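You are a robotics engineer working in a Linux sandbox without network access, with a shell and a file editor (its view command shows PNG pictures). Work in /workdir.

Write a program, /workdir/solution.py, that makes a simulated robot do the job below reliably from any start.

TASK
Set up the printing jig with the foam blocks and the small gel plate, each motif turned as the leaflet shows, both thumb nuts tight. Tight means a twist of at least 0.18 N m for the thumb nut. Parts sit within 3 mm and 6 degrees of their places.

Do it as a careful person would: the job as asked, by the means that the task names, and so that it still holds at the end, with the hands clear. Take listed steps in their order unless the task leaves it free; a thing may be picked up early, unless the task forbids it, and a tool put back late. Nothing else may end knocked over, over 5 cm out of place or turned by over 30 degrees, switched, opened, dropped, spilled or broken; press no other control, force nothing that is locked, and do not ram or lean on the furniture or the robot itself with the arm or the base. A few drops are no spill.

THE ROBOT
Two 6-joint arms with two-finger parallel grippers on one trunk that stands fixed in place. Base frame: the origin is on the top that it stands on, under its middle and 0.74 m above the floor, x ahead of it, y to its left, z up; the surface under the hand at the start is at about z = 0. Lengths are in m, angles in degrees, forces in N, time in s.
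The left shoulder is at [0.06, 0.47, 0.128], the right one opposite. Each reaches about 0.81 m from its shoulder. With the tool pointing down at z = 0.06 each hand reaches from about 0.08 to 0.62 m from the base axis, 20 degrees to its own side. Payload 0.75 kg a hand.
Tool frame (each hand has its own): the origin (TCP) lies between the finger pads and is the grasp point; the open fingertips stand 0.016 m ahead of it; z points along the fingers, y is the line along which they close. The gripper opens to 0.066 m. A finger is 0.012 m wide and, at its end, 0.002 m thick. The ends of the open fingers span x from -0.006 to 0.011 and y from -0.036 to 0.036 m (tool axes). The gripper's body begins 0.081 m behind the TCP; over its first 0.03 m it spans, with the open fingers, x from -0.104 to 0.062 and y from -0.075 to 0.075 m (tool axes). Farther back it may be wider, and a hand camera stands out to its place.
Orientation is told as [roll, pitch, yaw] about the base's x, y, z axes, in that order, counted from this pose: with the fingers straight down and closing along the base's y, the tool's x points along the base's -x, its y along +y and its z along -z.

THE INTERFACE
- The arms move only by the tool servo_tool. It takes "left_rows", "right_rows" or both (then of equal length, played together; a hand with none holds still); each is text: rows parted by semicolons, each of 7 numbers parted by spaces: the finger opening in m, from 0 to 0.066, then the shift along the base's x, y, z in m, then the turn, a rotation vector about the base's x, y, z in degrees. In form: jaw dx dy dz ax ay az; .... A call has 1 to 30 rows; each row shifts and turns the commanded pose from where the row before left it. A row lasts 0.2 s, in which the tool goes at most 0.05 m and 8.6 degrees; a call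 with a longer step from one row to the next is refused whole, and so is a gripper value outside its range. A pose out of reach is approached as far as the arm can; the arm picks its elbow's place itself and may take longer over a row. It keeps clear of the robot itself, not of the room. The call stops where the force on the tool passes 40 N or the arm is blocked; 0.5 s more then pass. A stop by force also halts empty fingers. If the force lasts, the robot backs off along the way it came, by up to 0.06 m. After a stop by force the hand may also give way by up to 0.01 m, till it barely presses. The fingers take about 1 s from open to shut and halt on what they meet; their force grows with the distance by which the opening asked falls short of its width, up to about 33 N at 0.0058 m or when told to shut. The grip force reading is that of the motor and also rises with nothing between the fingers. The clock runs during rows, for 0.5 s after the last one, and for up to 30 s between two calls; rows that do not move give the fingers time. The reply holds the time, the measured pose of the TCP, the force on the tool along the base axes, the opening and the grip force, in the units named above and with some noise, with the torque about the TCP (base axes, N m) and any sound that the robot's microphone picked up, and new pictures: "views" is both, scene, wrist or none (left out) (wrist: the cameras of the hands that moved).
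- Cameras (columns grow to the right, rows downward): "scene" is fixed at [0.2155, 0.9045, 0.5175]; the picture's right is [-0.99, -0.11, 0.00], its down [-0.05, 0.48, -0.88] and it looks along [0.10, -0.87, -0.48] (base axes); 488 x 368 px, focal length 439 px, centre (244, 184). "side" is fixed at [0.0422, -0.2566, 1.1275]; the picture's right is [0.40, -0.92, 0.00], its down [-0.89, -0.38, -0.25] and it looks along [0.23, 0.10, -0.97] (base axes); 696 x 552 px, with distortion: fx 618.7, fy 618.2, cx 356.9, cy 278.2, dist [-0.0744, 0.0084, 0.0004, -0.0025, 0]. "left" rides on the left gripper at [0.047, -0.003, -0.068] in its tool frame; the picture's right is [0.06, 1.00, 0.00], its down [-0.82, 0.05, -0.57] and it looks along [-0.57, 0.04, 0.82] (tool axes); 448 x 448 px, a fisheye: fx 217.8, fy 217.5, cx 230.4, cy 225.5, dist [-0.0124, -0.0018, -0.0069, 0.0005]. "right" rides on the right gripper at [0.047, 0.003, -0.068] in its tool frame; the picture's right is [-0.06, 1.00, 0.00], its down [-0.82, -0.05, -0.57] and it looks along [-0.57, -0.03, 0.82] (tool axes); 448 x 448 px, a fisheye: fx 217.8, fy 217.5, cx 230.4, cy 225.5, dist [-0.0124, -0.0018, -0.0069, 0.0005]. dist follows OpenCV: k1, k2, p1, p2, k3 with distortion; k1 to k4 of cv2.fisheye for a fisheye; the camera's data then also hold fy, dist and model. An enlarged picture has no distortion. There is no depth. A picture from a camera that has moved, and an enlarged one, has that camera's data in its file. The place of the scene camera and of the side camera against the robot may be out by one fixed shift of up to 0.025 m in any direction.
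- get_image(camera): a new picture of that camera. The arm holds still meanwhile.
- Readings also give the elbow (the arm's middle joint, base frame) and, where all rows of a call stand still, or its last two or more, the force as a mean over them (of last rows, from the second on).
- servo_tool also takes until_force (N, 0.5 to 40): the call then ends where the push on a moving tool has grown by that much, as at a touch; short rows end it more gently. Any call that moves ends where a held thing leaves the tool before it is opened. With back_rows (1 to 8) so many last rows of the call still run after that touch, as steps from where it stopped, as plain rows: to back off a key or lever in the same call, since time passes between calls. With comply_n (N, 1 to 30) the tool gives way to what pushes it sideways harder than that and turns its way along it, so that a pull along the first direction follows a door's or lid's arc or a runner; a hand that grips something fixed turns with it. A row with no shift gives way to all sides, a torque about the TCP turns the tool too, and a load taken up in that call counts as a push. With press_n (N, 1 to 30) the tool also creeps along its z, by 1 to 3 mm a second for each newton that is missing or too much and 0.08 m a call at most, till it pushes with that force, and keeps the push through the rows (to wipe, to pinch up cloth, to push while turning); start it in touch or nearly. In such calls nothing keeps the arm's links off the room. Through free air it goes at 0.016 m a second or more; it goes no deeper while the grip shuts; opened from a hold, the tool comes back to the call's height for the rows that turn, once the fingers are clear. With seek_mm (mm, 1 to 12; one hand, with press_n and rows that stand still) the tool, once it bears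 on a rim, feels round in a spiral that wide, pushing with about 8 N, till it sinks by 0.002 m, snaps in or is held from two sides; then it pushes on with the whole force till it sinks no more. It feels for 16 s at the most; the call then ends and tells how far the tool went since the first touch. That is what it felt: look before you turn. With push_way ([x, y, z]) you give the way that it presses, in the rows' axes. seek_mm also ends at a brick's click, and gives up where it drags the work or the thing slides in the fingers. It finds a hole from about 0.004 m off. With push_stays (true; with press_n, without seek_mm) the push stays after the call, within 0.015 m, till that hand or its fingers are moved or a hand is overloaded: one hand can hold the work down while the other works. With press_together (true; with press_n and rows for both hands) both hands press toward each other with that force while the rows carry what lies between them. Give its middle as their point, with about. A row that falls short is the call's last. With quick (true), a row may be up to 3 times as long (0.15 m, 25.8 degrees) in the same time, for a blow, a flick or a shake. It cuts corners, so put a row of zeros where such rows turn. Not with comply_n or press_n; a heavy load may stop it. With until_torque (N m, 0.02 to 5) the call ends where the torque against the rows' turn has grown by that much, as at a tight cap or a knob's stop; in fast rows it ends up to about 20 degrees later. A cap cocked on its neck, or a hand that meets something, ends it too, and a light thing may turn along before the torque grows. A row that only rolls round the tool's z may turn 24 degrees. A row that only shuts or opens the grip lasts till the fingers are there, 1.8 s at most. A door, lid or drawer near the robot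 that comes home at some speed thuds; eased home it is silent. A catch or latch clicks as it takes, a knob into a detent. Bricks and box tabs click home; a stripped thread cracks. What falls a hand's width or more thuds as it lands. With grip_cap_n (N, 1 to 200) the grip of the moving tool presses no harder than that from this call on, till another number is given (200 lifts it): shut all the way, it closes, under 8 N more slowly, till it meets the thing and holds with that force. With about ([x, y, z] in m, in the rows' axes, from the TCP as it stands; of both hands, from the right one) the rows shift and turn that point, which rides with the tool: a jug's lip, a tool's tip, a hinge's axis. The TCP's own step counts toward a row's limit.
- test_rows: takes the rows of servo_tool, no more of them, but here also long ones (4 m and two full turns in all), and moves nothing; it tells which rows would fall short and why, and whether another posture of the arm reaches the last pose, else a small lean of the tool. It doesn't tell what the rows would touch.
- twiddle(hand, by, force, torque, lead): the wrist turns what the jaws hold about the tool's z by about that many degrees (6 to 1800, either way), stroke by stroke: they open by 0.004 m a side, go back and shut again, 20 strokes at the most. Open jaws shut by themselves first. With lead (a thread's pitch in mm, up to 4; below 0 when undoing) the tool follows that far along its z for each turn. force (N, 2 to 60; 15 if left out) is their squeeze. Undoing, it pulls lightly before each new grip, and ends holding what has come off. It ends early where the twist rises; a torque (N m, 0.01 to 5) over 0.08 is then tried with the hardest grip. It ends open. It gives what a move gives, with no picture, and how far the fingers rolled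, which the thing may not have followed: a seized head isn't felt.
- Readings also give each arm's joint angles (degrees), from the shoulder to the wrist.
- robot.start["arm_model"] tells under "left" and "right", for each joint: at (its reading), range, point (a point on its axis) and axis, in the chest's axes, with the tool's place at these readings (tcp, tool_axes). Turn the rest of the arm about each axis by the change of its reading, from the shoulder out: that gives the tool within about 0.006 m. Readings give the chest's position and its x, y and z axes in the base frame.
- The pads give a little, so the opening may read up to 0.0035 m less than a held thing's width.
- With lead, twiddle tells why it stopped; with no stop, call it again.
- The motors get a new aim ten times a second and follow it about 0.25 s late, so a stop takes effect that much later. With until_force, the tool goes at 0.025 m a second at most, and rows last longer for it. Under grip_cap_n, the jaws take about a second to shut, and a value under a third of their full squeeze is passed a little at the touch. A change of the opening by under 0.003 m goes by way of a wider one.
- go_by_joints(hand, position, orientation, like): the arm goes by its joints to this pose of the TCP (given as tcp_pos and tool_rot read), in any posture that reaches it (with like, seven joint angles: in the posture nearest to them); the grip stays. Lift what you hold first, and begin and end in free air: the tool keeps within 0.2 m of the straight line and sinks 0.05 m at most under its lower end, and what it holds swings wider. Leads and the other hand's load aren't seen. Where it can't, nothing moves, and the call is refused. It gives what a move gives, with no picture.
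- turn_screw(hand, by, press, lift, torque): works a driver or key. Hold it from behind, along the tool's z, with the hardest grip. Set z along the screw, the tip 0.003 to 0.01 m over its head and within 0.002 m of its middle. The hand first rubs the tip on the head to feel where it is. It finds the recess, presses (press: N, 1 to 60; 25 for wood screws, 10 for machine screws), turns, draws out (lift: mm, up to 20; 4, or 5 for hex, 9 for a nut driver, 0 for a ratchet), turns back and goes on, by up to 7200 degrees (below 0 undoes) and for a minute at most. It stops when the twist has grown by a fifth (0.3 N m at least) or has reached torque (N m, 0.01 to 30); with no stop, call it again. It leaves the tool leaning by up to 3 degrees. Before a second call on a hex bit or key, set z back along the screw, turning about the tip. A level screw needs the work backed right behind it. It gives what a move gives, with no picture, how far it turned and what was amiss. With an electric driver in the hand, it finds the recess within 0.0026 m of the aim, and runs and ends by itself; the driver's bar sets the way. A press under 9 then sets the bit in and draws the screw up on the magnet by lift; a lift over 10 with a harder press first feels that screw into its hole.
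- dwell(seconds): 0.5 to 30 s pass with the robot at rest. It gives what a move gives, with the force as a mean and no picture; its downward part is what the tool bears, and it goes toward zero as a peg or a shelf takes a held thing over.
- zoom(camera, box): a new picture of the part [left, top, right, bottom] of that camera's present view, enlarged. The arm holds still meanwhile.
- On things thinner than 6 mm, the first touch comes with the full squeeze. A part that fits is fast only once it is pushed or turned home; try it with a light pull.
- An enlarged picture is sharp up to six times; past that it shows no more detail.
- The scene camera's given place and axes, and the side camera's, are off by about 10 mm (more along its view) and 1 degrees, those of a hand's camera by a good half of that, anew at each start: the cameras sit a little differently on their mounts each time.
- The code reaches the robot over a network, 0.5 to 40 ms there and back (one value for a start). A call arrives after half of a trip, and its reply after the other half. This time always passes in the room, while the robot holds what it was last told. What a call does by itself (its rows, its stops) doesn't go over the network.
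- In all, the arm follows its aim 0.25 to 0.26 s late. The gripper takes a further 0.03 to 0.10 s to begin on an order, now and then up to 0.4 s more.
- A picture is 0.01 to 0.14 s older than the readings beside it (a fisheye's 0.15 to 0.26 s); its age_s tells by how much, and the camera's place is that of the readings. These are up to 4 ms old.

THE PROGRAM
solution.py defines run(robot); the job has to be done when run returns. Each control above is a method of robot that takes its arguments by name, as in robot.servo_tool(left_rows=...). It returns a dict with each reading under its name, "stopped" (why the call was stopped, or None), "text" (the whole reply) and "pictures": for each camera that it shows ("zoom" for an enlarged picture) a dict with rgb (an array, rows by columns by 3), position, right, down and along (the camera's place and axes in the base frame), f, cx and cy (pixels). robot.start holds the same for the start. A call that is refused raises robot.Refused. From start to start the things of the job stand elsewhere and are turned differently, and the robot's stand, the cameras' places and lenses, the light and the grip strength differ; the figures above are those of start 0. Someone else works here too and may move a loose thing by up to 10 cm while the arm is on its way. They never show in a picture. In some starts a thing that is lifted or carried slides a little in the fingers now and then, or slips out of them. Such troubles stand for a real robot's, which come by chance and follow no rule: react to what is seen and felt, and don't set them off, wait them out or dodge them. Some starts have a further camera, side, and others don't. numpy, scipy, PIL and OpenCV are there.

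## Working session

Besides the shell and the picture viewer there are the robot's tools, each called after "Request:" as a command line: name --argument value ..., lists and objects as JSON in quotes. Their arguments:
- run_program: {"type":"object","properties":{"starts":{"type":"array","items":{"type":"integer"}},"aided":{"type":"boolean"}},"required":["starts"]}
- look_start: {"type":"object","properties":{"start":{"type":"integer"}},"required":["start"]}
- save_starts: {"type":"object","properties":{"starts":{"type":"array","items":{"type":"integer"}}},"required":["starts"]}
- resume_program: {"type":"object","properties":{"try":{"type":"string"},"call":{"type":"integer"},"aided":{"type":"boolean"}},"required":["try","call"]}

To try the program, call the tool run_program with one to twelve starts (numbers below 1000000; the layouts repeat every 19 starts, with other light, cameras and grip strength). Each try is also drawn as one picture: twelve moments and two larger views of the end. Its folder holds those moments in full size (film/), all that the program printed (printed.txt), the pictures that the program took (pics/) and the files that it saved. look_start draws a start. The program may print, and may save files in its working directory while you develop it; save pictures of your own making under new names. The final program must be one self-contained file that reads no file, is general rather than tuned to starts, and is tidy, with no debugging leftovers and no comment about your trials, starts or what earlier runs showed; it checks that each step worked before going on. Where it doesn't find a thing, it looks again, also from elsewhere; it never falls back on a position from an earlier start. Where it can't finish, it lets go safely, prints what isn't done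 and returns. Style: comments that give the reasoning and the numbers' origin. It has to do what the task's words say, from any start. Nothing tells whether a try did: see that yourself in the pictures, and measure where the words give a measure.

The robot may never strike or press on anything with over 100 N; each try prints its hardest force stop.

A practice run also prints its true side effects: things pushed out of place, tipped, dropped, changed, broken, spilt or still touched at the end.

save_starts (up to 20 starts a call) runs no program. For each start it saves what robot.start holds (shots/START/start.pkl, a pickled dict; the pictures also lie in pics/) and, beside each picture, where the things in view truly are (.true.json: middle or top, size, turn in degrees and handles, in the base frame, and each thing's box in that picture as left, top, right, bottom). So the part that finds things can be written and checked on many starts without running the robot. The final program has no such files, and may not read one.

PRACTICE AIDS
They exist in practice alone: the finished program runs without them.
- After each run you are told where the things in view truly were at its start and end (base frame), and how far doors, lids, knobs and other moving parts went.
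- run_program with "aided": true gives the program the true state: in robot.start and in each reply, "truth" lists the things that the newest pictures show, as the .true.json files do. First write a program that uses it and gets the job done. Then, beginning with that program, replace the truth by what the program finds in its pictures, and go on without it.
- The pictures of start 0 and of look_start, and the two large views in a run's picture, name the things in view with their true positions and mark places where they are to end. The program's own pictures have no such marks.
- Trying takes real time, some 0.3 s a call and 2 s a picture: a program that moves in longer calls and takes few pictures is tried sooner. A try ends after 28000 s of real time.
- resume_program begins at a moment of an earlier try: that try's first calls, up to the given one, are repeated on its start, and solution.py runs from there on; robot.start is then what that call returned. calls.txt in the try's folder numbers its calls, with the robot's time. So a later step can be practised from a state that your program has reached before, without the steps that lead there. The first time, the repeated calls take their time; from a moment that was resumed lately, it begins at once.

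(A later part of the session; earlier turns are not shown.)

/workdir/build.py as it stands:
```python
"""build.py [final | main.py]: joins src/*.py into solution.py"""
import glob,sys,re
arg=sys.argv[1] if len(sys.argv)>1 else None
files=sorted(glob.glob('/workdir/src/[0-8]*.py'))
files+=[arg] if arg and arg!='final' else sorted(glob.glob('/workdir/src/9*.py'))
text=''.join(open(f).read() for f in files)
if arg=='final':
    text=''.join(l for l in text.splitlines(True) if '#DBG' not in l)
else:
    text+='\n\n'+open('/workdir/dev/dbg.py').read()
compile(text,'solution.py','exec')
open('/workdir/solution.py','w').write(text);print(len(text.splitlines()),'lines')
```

```bash
cd /workdir; python3 build.py final; sed -n 94,640p solution.py
```

```text
1908 lines


class Setback(Exception):
    """A step didn't work out; the caller looks again and tries anew."""


class Lost(Setback):
    """A search of the whole table has not found a thing."""


class Cramped(Setback):
    """The fingers have no room to grip a thing where it lies."""


# ---------------------------------------------------------------- the parts
# Sizes are in mm, measured once from close pictures of the parts. Each part's frame has z up.
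# The jig's has its origin in the middle of its top face, x to the small pocket, y to the studs.

def rectangle(x0, x1, y0, y1):
    return [(x0, y0), (x1, y0), (x1, y1), (x0, y1)]


def circle(x, y, r, n=24):
    return [(x + r * np.cos(a), y + r * np.sin(a)) for a in np.arange(n) * 2 * np.pi / n]


def mirrored(half):
    """A whole outline from its right half, which runs upward and begins and ends on x = 0."""
    return half + [(-x, y) for x, y in half[-2:0:-1]]


def turned(outline):
    """An outline turned a quarter turn clockwise."""
    return [(y, -x) for x, y in outline]


class Prism:
    """An upright prism, or a hole of that form, as the edges that a camera would see of it.

    Without creases only its silhouette counts; radius is the rounding of its edges. cue names a
    quality of colour (see View.cue) that is greater inside the outline, or outside it if reverse."""

    def __init__(self, corners, bottom, top, step, cue=None, reverse=False, hole=False, creases=False,
                 foot=True, uprights=False, radius=0.0):
        self.corners = np.array(corners, float) * MM
        self.cue, self.sense = cue, -1 if reverse else 1
        self.bottom, self.top, self.radius = bottom * MM, top * MM, radius * MM
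        self.hole, self.creases, self.foot, self.uprights = hole, creases, foot, uprights
        sides = np.roll(self.corners, -1, 0) - self.corners
        counts = np.maximum(1, np.round(np.linalg.norm(sides, axis=1) / (step * MM))).astype(int)
        self.side = np.repeat(np.arange(len(sides)), counts)
        share = np.concatenate([(np.arange(n) + 0.5) / n for n in counts])
        self.xy = self.corners[self.side] + share[:, None] * sides[self.side]
        self.along = np.c_[unit(sides), np.zeros(len(sides))]
        self.normal = np.cross(self.along, UP) * (-1 if hole else 1)
        n = max(2, round((top - bottom) / step))
        self.levels = self.bottom + (self.top - self.bottom) * (np.arange(n) + 0.5) / n

    def moved(self, by):
        new = copy.copy(self)
        new.corners, new.xy = self.corners + by[:2], self.xy + by[:2]
        new.bottom, new.top, new.levels = self.bottom + by[2], self.top + by[2], self.levels + by[2]
        return new

    def edges(self, eye):
        """Points on the edges seen from eye, the edges' directions, and directions out of the outline."""
        facing = ((eye[:2] - self.corners) * self.normal[:, :2]).sum(1) > 0
        rows = []
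        for z, way, cap_seen in ((self.top, 1, eye[2] > self.top), (self.bottom, -1, eye[2] < self.bottom)):
            use = ((facing | cap_seen) if self.creases else (facing != cap_seen))[self.side]
            P = np.c_[self.xy, np.full(len(self.xy), z)]
            if way < 0:
                use &= self.foot
                if self.hole:  # the floor's edge shows only through the opening
                    at_rim = P + (eye - P) * (self.top - z) / max(eye[2] - z, MM)
                    use &= ((at_rim[:, :2] > self.corners.min(0)) & (at_rim[:, :2] < self.corners.max(0))).all(1)
            rows.append(np.c_[P, self.along[self.side], self.normal[self.side] + way * UP][use])
        if self.uprights:
            for i in np.flatnonzero(facing != np.roll(facing, 1)):
                out = self.normal[i] + self.normal[i - 1]
                rows.append([np.r_[self.corners[i], z, UP, out] for z in self.levels])
        P, D, out = np.split(np.vstack(rows), 3, axis=1)
        if self.radius:
            across = unit(np.cross(D, eye - P))
            P = P + self.radius * (across * np.sign((across * out).sum(1, keepdims=True)) - out)
        return P, D, out * (-1 if self.hole else 1)


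class Shape:
    """A part: prisms for its edges, and boxes (x0, x1, y0, y1, z0, z1) for its bulk."""

    def __init__(self, prisms, boxes, clear=False):
        self.prisms, self.cues, self.clear = prisms, [(p.cue, p.sense) for p in prisms], clear
        self.boxes = np.array(boxes, float).reshape(-1, 3, 2) * MM
        self.low, self.high = self.boxes[:, :, 0].min(0), self.boxes[:, :, 1].max(0)

    def joined(self, other, at):
        return Shape(self.prisms + [p.moved(at) for p in other.prisms],
                     np.vstack([self.boxes, other.boxes + at[:, None]]) / MM)

    def edges(self, eye):
        """As Prism.edges, for all that the part doesn't hide itself, with each point's prism."""
        found = [p.edges(eye) for p in self.prisms]
        P, D, out = (np.vstack(a) for a in zip(*found))
        owner = np.repeat(np.arange(len(found)), [len(f[0]) for f in found])
        keep = self.clear | ~self.hides(P, eye, -1.2 * MM)
        return P[keep], D[keep], out[keep], owner[keep]

    def hides(self, P, eye, grown):
        """Which of the points this part, grown by so much, hides from eye (all in its frame)."""
        ray = (eye - P)[:, None]
        ray = np.where(np.abs(ray) < 1e-9, 1e-9, ray)
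        a = (self.boxes[:, :, 0] - grown - P[:, None]) / ray
        b = (self.boxes[:, :, 1] + grown - P[:, None]) / ray
        enter, leave = np.minimum(a, b).max(2), np.maximum(a, b).min(2)
        return ((enter < leave) & (leave > 0) & (enter < 1)).any(1)

    def distance(self, P):
        """Distance of points (in its frame) from the part; negative inside it."""
        d = np.maximum(self.boxes[:, :, 0] - P[:, None], P[:, None] - self.boxes[:, :, 1])
        return (np.linalg.norm(np.maximum(d, 0), axis=2) + np.minimum(d.max(2), 0)).min(1)

    def points(self, step=12 * MM):
        """A grid of points over the part's boxes."""
        return np.vstack([grid(box, step) for box in self.boxes])


def grid(box, step):
    axes = [np.linspace(a, b, int(np.ceil((b - a) / step)) + 1) for a, b in box]
    return np.stack(np.meshgrid(*axes), -1).reshape(-1, 3)


BOARD_Z = 6 * MM             # the work board's top over the table
JIG_Z = BOARD_Z + 22 * MM    # the jig's top
BIG = (-94.8, 1.75, -71.35, 49.4)
SMALL = (30.15, 86.85, -71.35, 49.4)
STUDS = ((-80, 72), (80, 72))
STUD_TOP = 16 * MM
BLOCK_TOP = 12.5 * MM        # the seated blocks' motifs
PLATE = 8 * MM               # the frame's thickness

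JIG = Shape(
    [Prism(rectangle(-110, 110, -91, 91), -15, 0, 6, creases=True)]
    + [Prism(rectangle(*p), -9, 0, 4, hole=True, creases=True) for p in (BIG, SMALL)],
    [(-110, 110, -91, 91, -22, -9), (-110, 110, -91, BIG[2], -9, 0), (-110, 110, BIG[3], 91, -9, 0),
     (-110, BIG[0], -91, 91, -9, 0), (BIG[1], SMALL[0], -91, 91, -9, 0), (SMALL[1], 110, -91, 91, -9, 0)]
    + [(x - 3, x + 3, y - 3, y + 3, 0, 16) for x, y in STUDS])
JIG_OUTLINE = Shape([Prism(rectangle(-110, 110, -91, 91), -15, 0, 6, 'wood')], [(-110, 110, -91, 91, -15, 0)])

# The frame's origin is in the middle of its plate's top face; its windows are 2 mm wider than the pockets.
WINDOWS = ((-97.0, 3.6, -73.5, 51.4), (28.0, 88.9, -73.5, 51.4))
FRAME_BOXES = [(-110, 110, -91, -73.5, -8, 0), (-110, 110, 51.4, 91, -8, 0), (-110, -97, -91, 91, -8, 0),
               (3.6, 28, -91, 91, -8, 0), (88.9, 110, -91, 91, -8, 0), (-35, 35, 63, 77, 0, 18)]
FRAME = Shape(
    [Prism(rectangle(-110, 110, -91, 91), -8, 0, 5, creases=True),
     Prism(rectangle(-35, 35, 63, 77), 0, 18, 4, 'frame', reverse=True, radius=0.5)]
    + [Prism(rectangle(*w), -8, 0, 5, hole=True, creases=True) for w in WINDOWS]
    + [Prism(circle(x, y, 3.55, 10), -8, 0, 4, hole=True, creases=True, foot=False) for x, y in STUDS], FRAME_BOXES)
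FRAME_OUTLINE = Shape(
    [Prism(rectangle(-110, 110, -91, 91), -8, 0, 6, 'frame')]
    + [Prism(rectangle(*w), -8, 0, 6, 'frame', reverse=True, hole=True) for w in WINDOWS], FRAME_BOXES)

# The motifs, upright as on the leaflet: black on house and boat, else white.
# A block's origin is in the middle of its coloured sheet.
MOTIFS = {
    'heart': [mirrored([(0, -14.3), (12.8, 0.4), (14.0, 2.6), (14.3, 4.9), (13.2, 9.0), (11.4, 10.7), (9.5, 11.9),
                        (6.8, 12.2), (4.1, 11.5), (1.2, 9.1), (0, 6.9)])],
    'tree': [mirrored([(0, -15.1), (3.1, -15.1), (3.1, -9.1), (14.1, -9.1), (5.2, 2.0), (9.2, 2.0), (0, 15.2)])],
    'house': [mirrored([(0, -4.1), (2.7, -4.1), (2.7, -14.2), (10.3, -14.2), (10.3, 1.1), (15.2, 1.1), (0, 15.2)])],
    'fish': [turned(mirrored([(0, -15.2), (9.1, -15.2), (2.6, -7.1), (6.9, -2.3), (8.1, 0.7), (8.6, 4.9), (8.0, 7.7),
                              (6.5, 10.9), (4.1, 13.6), (0, 16.1)]))],
    'moon': [turned(mirrored([(0, -12.5), (4.7, -11.7), (8.8, -9.7), (11.6, -6.8), (13.5, -3.8), (14.5, 0), (14.6, 3.9),
                              (13.8, 6.8), (12.0, 10.5), (10.4, 6.3), (8.7, 3.3), (5.1, 0.3), (0, -0.8)]))],
    'boat': [[(-9.2, -13.8), (9.2, -13.8), (15.1, -5.9), (-15.1, -5.9)], [(-8.0, -3.9), (11.0, -3.9), (-8.0, 15.1)]],
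}
BLOCKS = {name: Shape([Prism(rectangle(-19.4, 19.4, -19.4, 19.4), -1.8, 0, 2.5, name)]
                      + [Prism(m, 0, 2, 2.5, 'dark', reverse=name not in ('house', 'boat')) for m in motif],
                      [(-20, 20, -20, 20, -20, 0)])
          for name, motif in MOTIFS.items()}

# The bar's origin is in the middle of its top; the gel plate's is on its green carrier, under the clear gel.
BAR = Shape([Prism(rectangle(-7.55, 7.55, -59, 59), -20, 0, 2.5, 'soot', uprights=True, radius=1.5)],
            [(-8, 8, -59, 59, -20, 0)])
GEL = Shape([Prism(rectangle(-27.7, 27.7, -60, 60), -13, 0, 3, 'gel', uprights=True, radius=1.4),
             Prism(rectangle(-27.1, 27.1, -60.2, 60.2), 0, 8.4, 3, foot=False, radius=4.6)],
            [(-28, 28, -60, 60, -13, 8.5)], clear=True)

# The nut's origin is in the middle of its knob's top; the brass collar is below the knob.
NUTS = ('nut', 'other nut')
NUT = Shape([Prism(circle(0, 0, 12.6), -10, 0, 2.5, 'soot', uprights=True),
             Prism(circle(0, 0, 3.2, 12), -16, 0, 2.5, hole=True, creases=True, foot=False),
             Prism(circle(0, 0, 6.5, 16), -16, -10, 2.5, 'brass', uprights=True)],
            [(-12, 12, -7, 7, -10, 0), (-7, 7, -12, 12, -10, 0), (-10, 10, -10, 10, -10, 0), (-5, 5, -5, 5, -16, -10)])

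# The part of a stud that stands out of the frame, seen from the origin of its seated nut.
STUD = Shape([Prism(circle(0, 0, 3, 20), -16, -8, 1, 'frame', reverse=True, foot=False, uprights=True, radius=0.8)],
             [(-2, 2, -2, 2, -16, -8)])


# ---------------------------------------------------------------- seeing

# The parts' colours as chroma (see View): measured against the white board, so that light and cast drop out.
COLOURS = {
    'heart': (.13, -.13, 0), 'tree': (-.12, .16, -.05), 'house': (.16, .08, -.23), 'fish': (-.19, -.03, .22),
    'moon': (-.02, -.12, .15), 'boat': (.24, -.03, -.21), 'wood': (.07, 0, -.07), 'frame': (.18, -.09, -.09),
    'brass': (.14, .04, -.18),
}
GREEN = np.float32([0, 1, 0.14]) / 0.018  # 1 on the gel plate; 0 on the board and on the bluish table

# Corners of one finger in the tool frame, y counted outward from its pad (mm, from the hand's own pictures).
FINGER = np.array([(8.8, 1.7, 13.7), (19, 24.9, -38.4), (8.4, -0.3, 13.2), (-0.9, -0.2, 13.9), (-26.8, 7, -56),
                   (24.4, 25.8, -44.5), (24.3, 26.3, -57.7), (-18.7, 7.7, -72.5), (20.1, 5, -41.6)]) * MM
CARRIAGE = np.array([(x, y, z) for x in (-24, 25) for y in (14, 75) for z in (-41, -75)]) * MM


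def both_fingers(P, opening):
    return [(P + (0, opening / 2, 0)) * (1, side, 1) for side in (-1, 1)]


class Fingers:
    """The three edges of each finger that always stand out against the background, as a shape to be fitted."""
    cues = [('black', 1)]

    def __init__(self, opening):
        rows = []
        for corners, side in zip(both_fingers(FINGER, opening), (-1, 1)):
            for a, b, shares, out in ((0, 1, np.linspace(.04, .85, 20), (0, side, 0)),
                                      (2, 3, np.linspace(.2, .8, 6), (0, -side, 1)),
                                      (3, 4, np.linspace(.04, .9, 20), (0, -side, 0))):
                line = corners[b] - corners[a]
                rows += [np.r_[corners[a] + s * line, unit(line), out] for s in shares]
        self.lines = np.split(np.array(rows), 3, axis=1)

    def edges(self, eye):
        return (*self.lines, np.zeros(len(self.lines[0]), int))


class View:
    """One picture of a hand's camera, whose pose is eye. white is the board's colour in that camera."""

    def __init__(self, picture, eye, white):
        self.rgb, self.eye = picture['rgb'], eye
        self.focal = np.array([picture['f'], picture.get('fy', picture['f'])])
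        self.centre = np.array([picture['cx'], picture['cy']]) - 0.5  # OpenCV counts from the first pixel's middle
        self.fisheye = picture['dist'] if picture.get('model') == 'fisheye' else None
        self.clear = np.zeros(self.rgb.shape[:2], np.uint8)
        self.clear[3:-3, 3:-3] = 1
        if self.fisheye is not None:  # outside the lens's circle it is black, and the gripper's body fills its foot
            down, across = (np.indices(self.clear.shape).T - self.centre[::-1]).T / self.focal[0]
            self.clear[(np.hypot(across, down) > 1.02) | (down > 0.68)] = 0
        # The square root evens out the contrast of edges between light and shade.
        self.tone = cv2.GaussianBlur(np.sqrt(self.rgb.astype(np.float32) / 255), (0, 0), 0.6)
        balanced = self.tone ** 2 / np.float32(white)
        balanced /= max(np.percentile(balanced.min(2)[self.clear > 0], 90), 0.05)
        self.light = balanced.mean(2)
        self.chroma = (balanced - self.light[..., None]) / (3 * self.light[..., None] + 0.15)
        self.cues = {}

    def project(self, P):
        """The pixels of points given in the camera's frame."""
        xy, z = P[..., :2], P[..., 2:]
        if self.fisheye is None:
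            return self.focal * xy / np.maximum(z, MM) + self.centre
        r = np.linalg.norm(xy, axis=-1, keepdims=True) + 1e-12
        angle = np.minimum(np.arctan2(r, z), 1.45)  # the lens's polynomial holds no farther
        return self.focal * xy / r * angle * np.polyval([*self.fisheye[::-1], 1], angle ** 2) + self.centre

    def pixels(self, P):
        return self.project(apply(inv(self.eye), P))

    @staticmethod
    def sample(image, uv, how=cv2.INTER_CUBIC):
        return cv2.remap(image, np.clip(uv, -9, 9999).astype(np.float32), None, how)

    def shows(self, uv):
        column, row = np.moveaxis(np.clip(np.round(uv), 0, np.array(self.clear.shape[::-1]) - 1).astype(int), -1, 0)
        return self.clear[row, column] > 0

    def cover(self, corners, margin):
        """Leave out the part of the picture that a convex body with these corners takes up."""
< truncated lines 282-283 >
...e(np.int32))
        cv2.fillConvexPoly(self.clear, hull, 0)
        cv2.polylines(self.clear, [hull], True, 0, 2 * margin + 1)

    def cue(self, name):
        """A picture that is about 1 greater on a thing of this colour than on the board."""
        if name not in self.cues:
            if name in COLOURS:
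                colour = np.float32(COLOURS[name])
                self.cues[name] = self.chroma @ (colour / (colour @ colour))
            elif name == 'gel':
                self.cues[name] = 0.6 * np.minimum(self.chroma @ GREEN, 1)
            elif name == 'soot':  # dark and colourless, unlike wood in a shadow
                self.cues[name] = -np.maximum(self.light / 0.6, np.linalg.norm(self.chroma, axis=2) / 0.16).clip(0, 1.2)
            elif name == 'black':  # blind to edges between things that are both lighter than the gripper
                self.cues[name] = -2 * np.minimum(self.tone.max(2), 0.6)
            else:
                self.cues[name] = -2 * self.tone.mean(2)
        return self.cues[name]

    def edges_near(self, shape, T, reach, others):
        """For each point on the edges that the shape at T would show: how it moves across its edge in the
        picture with a small twist of the shape, and the places and weights of the picture's edges within reach."""
        to_camera = inv(self.eye) @ T
        P, D, out, owner = shape.edges(inv(to_camera)[:3, 3])
        keep = self.shows(self.project(apply(to_camera, P)))
        for other, place in others:
            if keep.any():
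                keep[keep] = ~other.hides(apply(inv(place) @ T, P[keep]), (inv(place) @ self.eye)[:3, 3], MM)
        steps = np.arange(-reach - 1, reach + 1.01, 0.5)
        if not keep.any():
            return np.zeros((0, 6)), np.zeros((0, len(steps) - 4)), np.zeros((0, len(steps) - 4))
        P, D, out, owner = P[keep], D[keep], out[keep], owner[keep]
        uv = self.project(apply(to_camera, P))
        slope = np.stack([self.project(apply(to_camera, P + 1e-5 * e)) - uv for e in np.eye(3)], 2) / 1e-5
        along = unit(np.einsum('nij,nj->ni', slope, D))
        normal = along[:, ::-1] * (-1, 1)
        normal *= np.where(np.einsum('ni,nij,nj->n', normal, slope, out) < 0, -1, 1)[:, None]
        pull = np.einsum('ni,nij->nj', normal, slope)
        line = uv[:, None] + steps[:, None] * normal[:, None]
        profile = sum(self.sample(self.tone, line + k * along[:, None]) for k in (-1.2, 0, 1.2)) / 3
        rise = np.linalg.norm(profile[:, 2:] - profile[:, :-2], axis=2)
        before, here, after = rise[:, :-2], rise[:, 1:-1], rise[:, 2:]
        places = steps[2:-2] + 0.5 * np.clip(0.5 * (before - after) / (before - 2 * here + after - 1e-9), -1, 1)
        weights = ((here > before) & (here >= after) & (here > 0.012)) * np.minimum(here / 0.06, 1)
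        weights *= self.shows(line[:, 2:-2])
        for i, (name, sense) in enumerate(shape.cues):
            mine = owner == i
            if name and mine.any():
                cue = sum(self.sample(self.cue(name), line[mine] + k * along[mine, None], cv2.INTER_LINEAR)
                          for k in (-1.2, 1.2)) / 2
                weights[mine] *= np.clip(sense * (cue[:, :-4] - cue[:, 4:]) / 0.15, 0.03, 1)
        return np.c_[np.cross(P, pull), pull], places, weights


class Fit:
    """A shape's pose, with the number of its edge points in view and the share of them that the picture bears out."""

    def __init__(self, T, seen, share):
        self.T, self.seen, self.share = T, seen, share
        self.merit = seen * (share - 0.4)  # edges that aren't there count against a fit


def spread(tilt, turn, sideways, height):
    """How far a pose may be off (degrees and mm), as standard deviations of a twist."""
    return np.array([tilt * DEG, tilt * DEG, turn * DEG, sideways * MM, sideways * MM, height * MM])


def fit(view, shape, expected, doubt, width, others=(), start=None):
    """Move a shape from where it is expected till its edges lie on the picture's.

    Each edge point is drawn to the picture's edges within about width pixels; that width then narrows."""
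    T = expected if start is None else start
    for width in [width * 0.6 ** k for k in range(9) if width * 0.6 ** k > 0.8] + [0.7, 0.6]:
        J, places, weights = view.edges_near(shape, T, np.ceil(3 * width), others)
        moved, x = untwist(inv(expected) @ T), np.zeros(6)
        noise = max(2 * width, 1.5) ** 2  # neighbouring points err alike, so each counts for less than it seems
        for _ in range(4):
            near = weights * np.exp(-0.5 * ((places - (J @ x)[:, None]) / width) ** 2)
            total = near.sum(1)
            trust = total / (total + 0.15) / noise
            aim = (near * places).sum(1) / (total + 1e-9)
            x = np.linalg.solve(J.T @ (J * trust[:, None]) + np.diag(doubt ** -2.0),
                                J.T @ (trust * aim) - moved / doubt ** 2)
        T = T @ twist(x)
    return Fit(T, len(J), (total / (total + 0.15)).mean() if len(J) else 0.0)


def fit_around(view, shape, expected, doubt, width, others=(), tries=8):
    """The best of several fits that start scattered by the doubt, as one alone may stick on wrong edges."""
    scatter = np.random.RandomState(0).randn(tries, 6) * doubt * 0.7
    scatter[0] = 0
    return max((fit(view, shape, expected, doubt, width, others, expected @ twist(x)) for x in scatter),
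               key=lambda f: f.merit)


def likeness(view, name):
    """A picture that runs from -1 to 1 with how much each pixel looks like a thing of this colour."""
    if name not in COLOURS:  # the dark parts and the gel have little colour
        measure = cv2.blur(view.chroma @ GREEN, (3, 3)) / 0.3 - 1.6 if name == 'gel' else -np.log(view.light / 0.42 + 0.01) / 0.5
        return np.clip(np.minimum(measure, (0.1 - np.linalg.norm(view.chroma, axis=2)) / 0.02), -1, 1)
    colour = np.float32(COLOURS[name])
    along = view.cue(name)
    aside = np.linalg.norm(view.chroma - along[..., None] * colour, axis=2) / np.linalg.norm(colour)
    return np.clip(np.minimum((along - 0.5) / 0.2, (0.4 * along - aside) / 0.12), -1, 1)


def ground_grid(area, z, cell):
    x, y = np.meshgrid(np.arange(area[0], area[1], cell), np.arange(area[2], area[3], cell))
    return np.stack([x, y, np.full_like(x, z)], -1)


def match(view, evidence, marks, area, z, cell, yaws, count):
    """Flat poses at height z, with scores up to 1, where the evidence, seen from above, agrees with a pattern.

    marks are the pattern's outlines (mm), each with the evidence due in it; later ones cover earlier ones."""
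    radius = int(max(np.linalg.norm(outline, axis=1).max() for outline, _ in marks) * MM / cell) + 1
    ground = ground_grid(np.add(area, np.array([-1, 1, -1, 1]) * radius * cell), z, cell)
    above = view.sample((evidence * view.clear).astype(np.float32), view.pixels(ground), cv2.INTER_LINEAR)
    # Seen at a flatter angle than 30 degrees, a thing's sides hide its form.
    above *= np.linalg.norm(ground - view.eye[:3, 3], axis=2) < 2 * (view.eye[2, 3] - z)
    patterns = []
    for yaw in yaws:
        pattern = np.zeros((2 * radius + 1,) * 2, np.float32)
        for outline, due in marks:
            corners = np.array(outline) @ rz(yaw)[:2, :2].T * MM / cell + radius
            cv2.fillPoly(pattern, [np.round(corners * 16).astype(np.int32)], due, shift=4)
        # Both signs weigh the same, so that an even patch scores nothing.
        patterns.append(pattern / 2 / np.where(pattern > 0, pattern[pattern > 0].sum(), -pattern[pattern < 0].sum()))
    # Only the places with enough of the colour around them are worth turning the pattern on.
    amount = cv2.boxFilter((above > 0).astype(np.float32), -1, (2 * radius,) * 2, normalize=False)
    worth = amount[radius:-radius, radius:-radius] > 0.35 * (patterns[0] > 0).sum()
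    found = []
    for left, top, wide, high, _ in cv2.connectedComponentsWithStats(worth.astype(np.uint8))[2][1:]:
        patch = above[top:top + high + 2 * radius, left:left + wide + 2 * radius]
        scores = np.array([cv2.matchTemplate(patch, pattern, cv2.TM_CCORR) for pattern in patterns])
        best, turn = scores.max(0), scores.argmax(0)
        for _ in range(count):
            row, column = np.unravel_index(best.argmax(), best.shape)
            found.append((best[row, column], pose(rz(yaws[turn[row, column]]),
                                                  ground[top + row + radius, left + column + radius])))
            cv2.circle(best, (int(column), int(row)), max(3, radius * 2 // 3), -1, -1)
    return sorted(found, key=lambda f: -f[0])[:count]


# ---------------------------------------------------------------- the arms
# Link lengths and joint ranges are those of robot.start['arm_model']. Angles are counted as the right arm reads them.

SHOULDER = {'left': np.array([0.06, 0.47, 0.128]), 'right': np.array([0.06, -0.47, 0.128])}
UPPER_ARM, FOREARM, HAND = np.array([0.0596, 0, 0.3]), 0.3, 0.2
# Just short of the stops and of a straight wrist. With the elbow at 27 degrees, only 6 mm of reach are left.
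LOWEST = np.array([-173, -102, 27, -173, 3, -173]) * DEG
HIGHEST = np.array([173, 68, 176, 173, 124.5, 173]) * DEG
SPARE = np.array([3, 3, 5, 3, 2.5, 5]) * DEG  # what plans leave of these ranges, for corrections
DOWN = np.diag([-1.0, 1, -1])  # the tool's axes when it points down, at no yaw
OPEN = 0.066
# Where the cameras are meant to sit on the hands.
MOUNT = {'left': twist(np.r_[np.array([-28.09, -26.42, 83.55]) * DEG, np.array([47.04, -2.83, -68.5]) * MM]),
         'right': twist(np.r_[np.array([-26.88, -28.5, 90.13]) * DEG, np.array([47.07, 2.8, -68.45]) * MM])}


def chain(hand, q):
    """The elbow's place and the tool's pose at these joint angles."""
    R = rz(q[0]) @ ry(q[1])
    elbow = SHOULDER[hand] + R @ UPPER_ARM
    R = R @ ry(q[2])
    wrist = elbow + FOREARM * R[:, 2]
    R = R @ rz(q[3]) @ ry(q[4]) @ rz(q[5])
    return elbow, pose(R, wrist + HAND * R[:, 2])


def tool_at(hand, q):
    return chain(hand, q)[1]


def joints_at(hand, T):
    """The joint angles, elbow up, for a tool pose; for one out of reach the elbow is straight."""
    wrist = T[:3, 3] - HAND * T[:3, 2] - SHOULDER[hand]
    upper = np.linalg.norm(UPPER_ARM)
    kink = np.arctan2(UPPER_ARM[0], UPPER_ARM[2])
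    bend = np.arccos(np.clip((wrist @ wrist - upper ** 2 - FOREARM ** 2) / (2 * upper * FOREARM), -1, 1))
    swing = np.arctan2(wrist[1], wrist[0])
    lean = (np.arctan2(np.hypot(wrist[0], wrist[1]), wrist[2])
            - np.arctan2(FOREARM * np.sin(bend), upper + FOREARM * np.cos(bend)))
    M = (rz(swing) @ ry(lean + bend)).T @ T[:3, :3]
    return np.array([swing, lean - kink, bend + kink, np.arctan2(M[1, 2], M[0, 2]),
                     np.arccos(np.clip(M[2, 2], -1, 1)), np.arctan2(M[2, 1], -M[2, 0])])


def sag_and_play(hand, q):
    """By how much each joint hangs beyond its command, and by how much friction makes it trail.

    Both were fitted to the readings of free moves; they grow with the torque of the arm's weight."""
    def energy(q):
        elbow, T = chain(hand, q)
        return 9.81 * (0.775 * elbow[2] + 0.375 * apply(T, (0, 0, -HAND))[2] + 0.9 * apply(T, (-0.01, 0, -0.12))[2])
    level = energy(q)
    weight = np.array([0] + [(level - energy(q + 1e-5 * e)) / 1e-5 for e in np.eye(6)[1:5]] + [0])
    sag = weight * (0, 0.14, 0, 0.7, 0.5, 0) + (0, 0, 0.53, 0, 0, 0)
    play = np.array([0.28, 0.16 + 0.08 * abs(weight[1]), 0.33, 0.1, 0.08, 0.26])
    return sag * DEG, play * DEG


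def way_between(A, B, long_way=False):
    """The way from one tool pose to another, as a function of its share. The TCP goes straight, and the
    tool turns about the vertical, so that a thing that is level in the hand at both ends stays level."""
    x, y, z, w = Rotation.from_matrix(B[:3, :3] @ A[:3, :3].T).as_quat()
    turn = wrap(2 * np.arctan2(z, w))
    if long_way:
        turn -= np.copysign(2 * np.pi, turn)
    lean = np.r_[rotvec(rz(-turn) @ B[:3, :3] @ A[:3, :3].T), 0, 0, 0]

    def at(s):
        return pose(rz(s * turn) @ twist(s * lean)[:3, :3] @ A[:3, :3], A[:3, 3] + s * (B[:3, 3] - A[:3, 3]))
    return at, np.linalg.norm(B[:3, 3] - A[:3, 3]), np.hypot(turn, np.linalg.norm(lean))


def told_eye(picture):
    """The camera's pose as the readings have it; this dates the arm's pose to the picture."""
    axes = np.array([picture['right'], picture['down'], picture['along']]).T
    return pose(Rotation.from_matrix(axes).as_matrix(), picture['position'])


class Arm:
    """One arm with its camera. Poses are true ones: the joints' and the camera's errors are taken out."""

    def __init__(self, robot, hand):
        self.robot, self.hand = robot, hand
        self.offsets, self.mount, self.white = np.zeros(6), MOUNT[hand], np.ones(3)
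        self.note(robot.start)
        self.told_mount = inv(self.tool) @ told_eye(robot.start['pictures'][hand])
        # Rows are steps of a commanded pose that is never told; it is estimated, and corrected after each free move.
        self.command, self.unsure = self.standstill(), True
        self.jaw = float(np.clip(self.width, 0, OPEN))
        self.roll_torques = [0.09] * 3  # readings while turning nuts, begun with the wrist's usual friction

    def note(self, reply):
        R = Rotation.from_euler('xyz', reply[self.hand + '_tool_rot'], degrees=True).as_matrix() @ DOWN
        self.q = joints_at(self.hand, pose(R, reply[self.hand + '_tcp_pos']))
        self.width = reply[self.hand + '_grip_width']
        self.roll_torque = -R[:, 2] @ reply[self.hand + '_moment']  # with which the hand twists what it holds
        return reply

    @property
    def tool(self):
        return tool_at(self.hand, self.q + self.offsets)

    def reaches(self, T):
        q = joints_at(self.hand, T) - self.offsets
        return bool((q > LOWEST + SPARE).all() and (q < HIGHEST - SPARE).all())

    def over(self, T, height):
        """The pose that far over T, or as near to that as the arm reaches."""
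        return next((P for P in (raised(T, h) for h in np.linspace(height, 0, 9)) if self.reaches(P)), T)

    def way(self, A, B, pace=30 * MM):
        """Poses, one a row, that ease from A to B within the joints' ranges; None if there are none."""
        for long_way in (False, True):
            at, length, angle = way_between(A, B, long_way)
            # A row may turn 8.6 degrees; the eased middle is a quarter faster than the mean.
            rows = int(np.ceil(1.25 * max(length / pace, angle / (7.8 * DEG))))
            speed = np.minimum(np.minimum(np.arange(1, rows + 1), np.arange(rows, 0, -1)), max(1, rows // 5))
            poses = [at(s) for s in np.cumsum(speed) / max(speed.sum(), 1)] or [B]
            q = np.array([joints_at(self.hand, T) - self.offsets for T in [A] + poses])
            low, high = np.minimum(LOWEST, q[0] - DEG), np.maximum(HIGHEST, q[0] + DEG)
            if (q > low).all() and (q < high).all() and np.abs(np.diff(q, axis=0)).max() < 30 * DEG:
```

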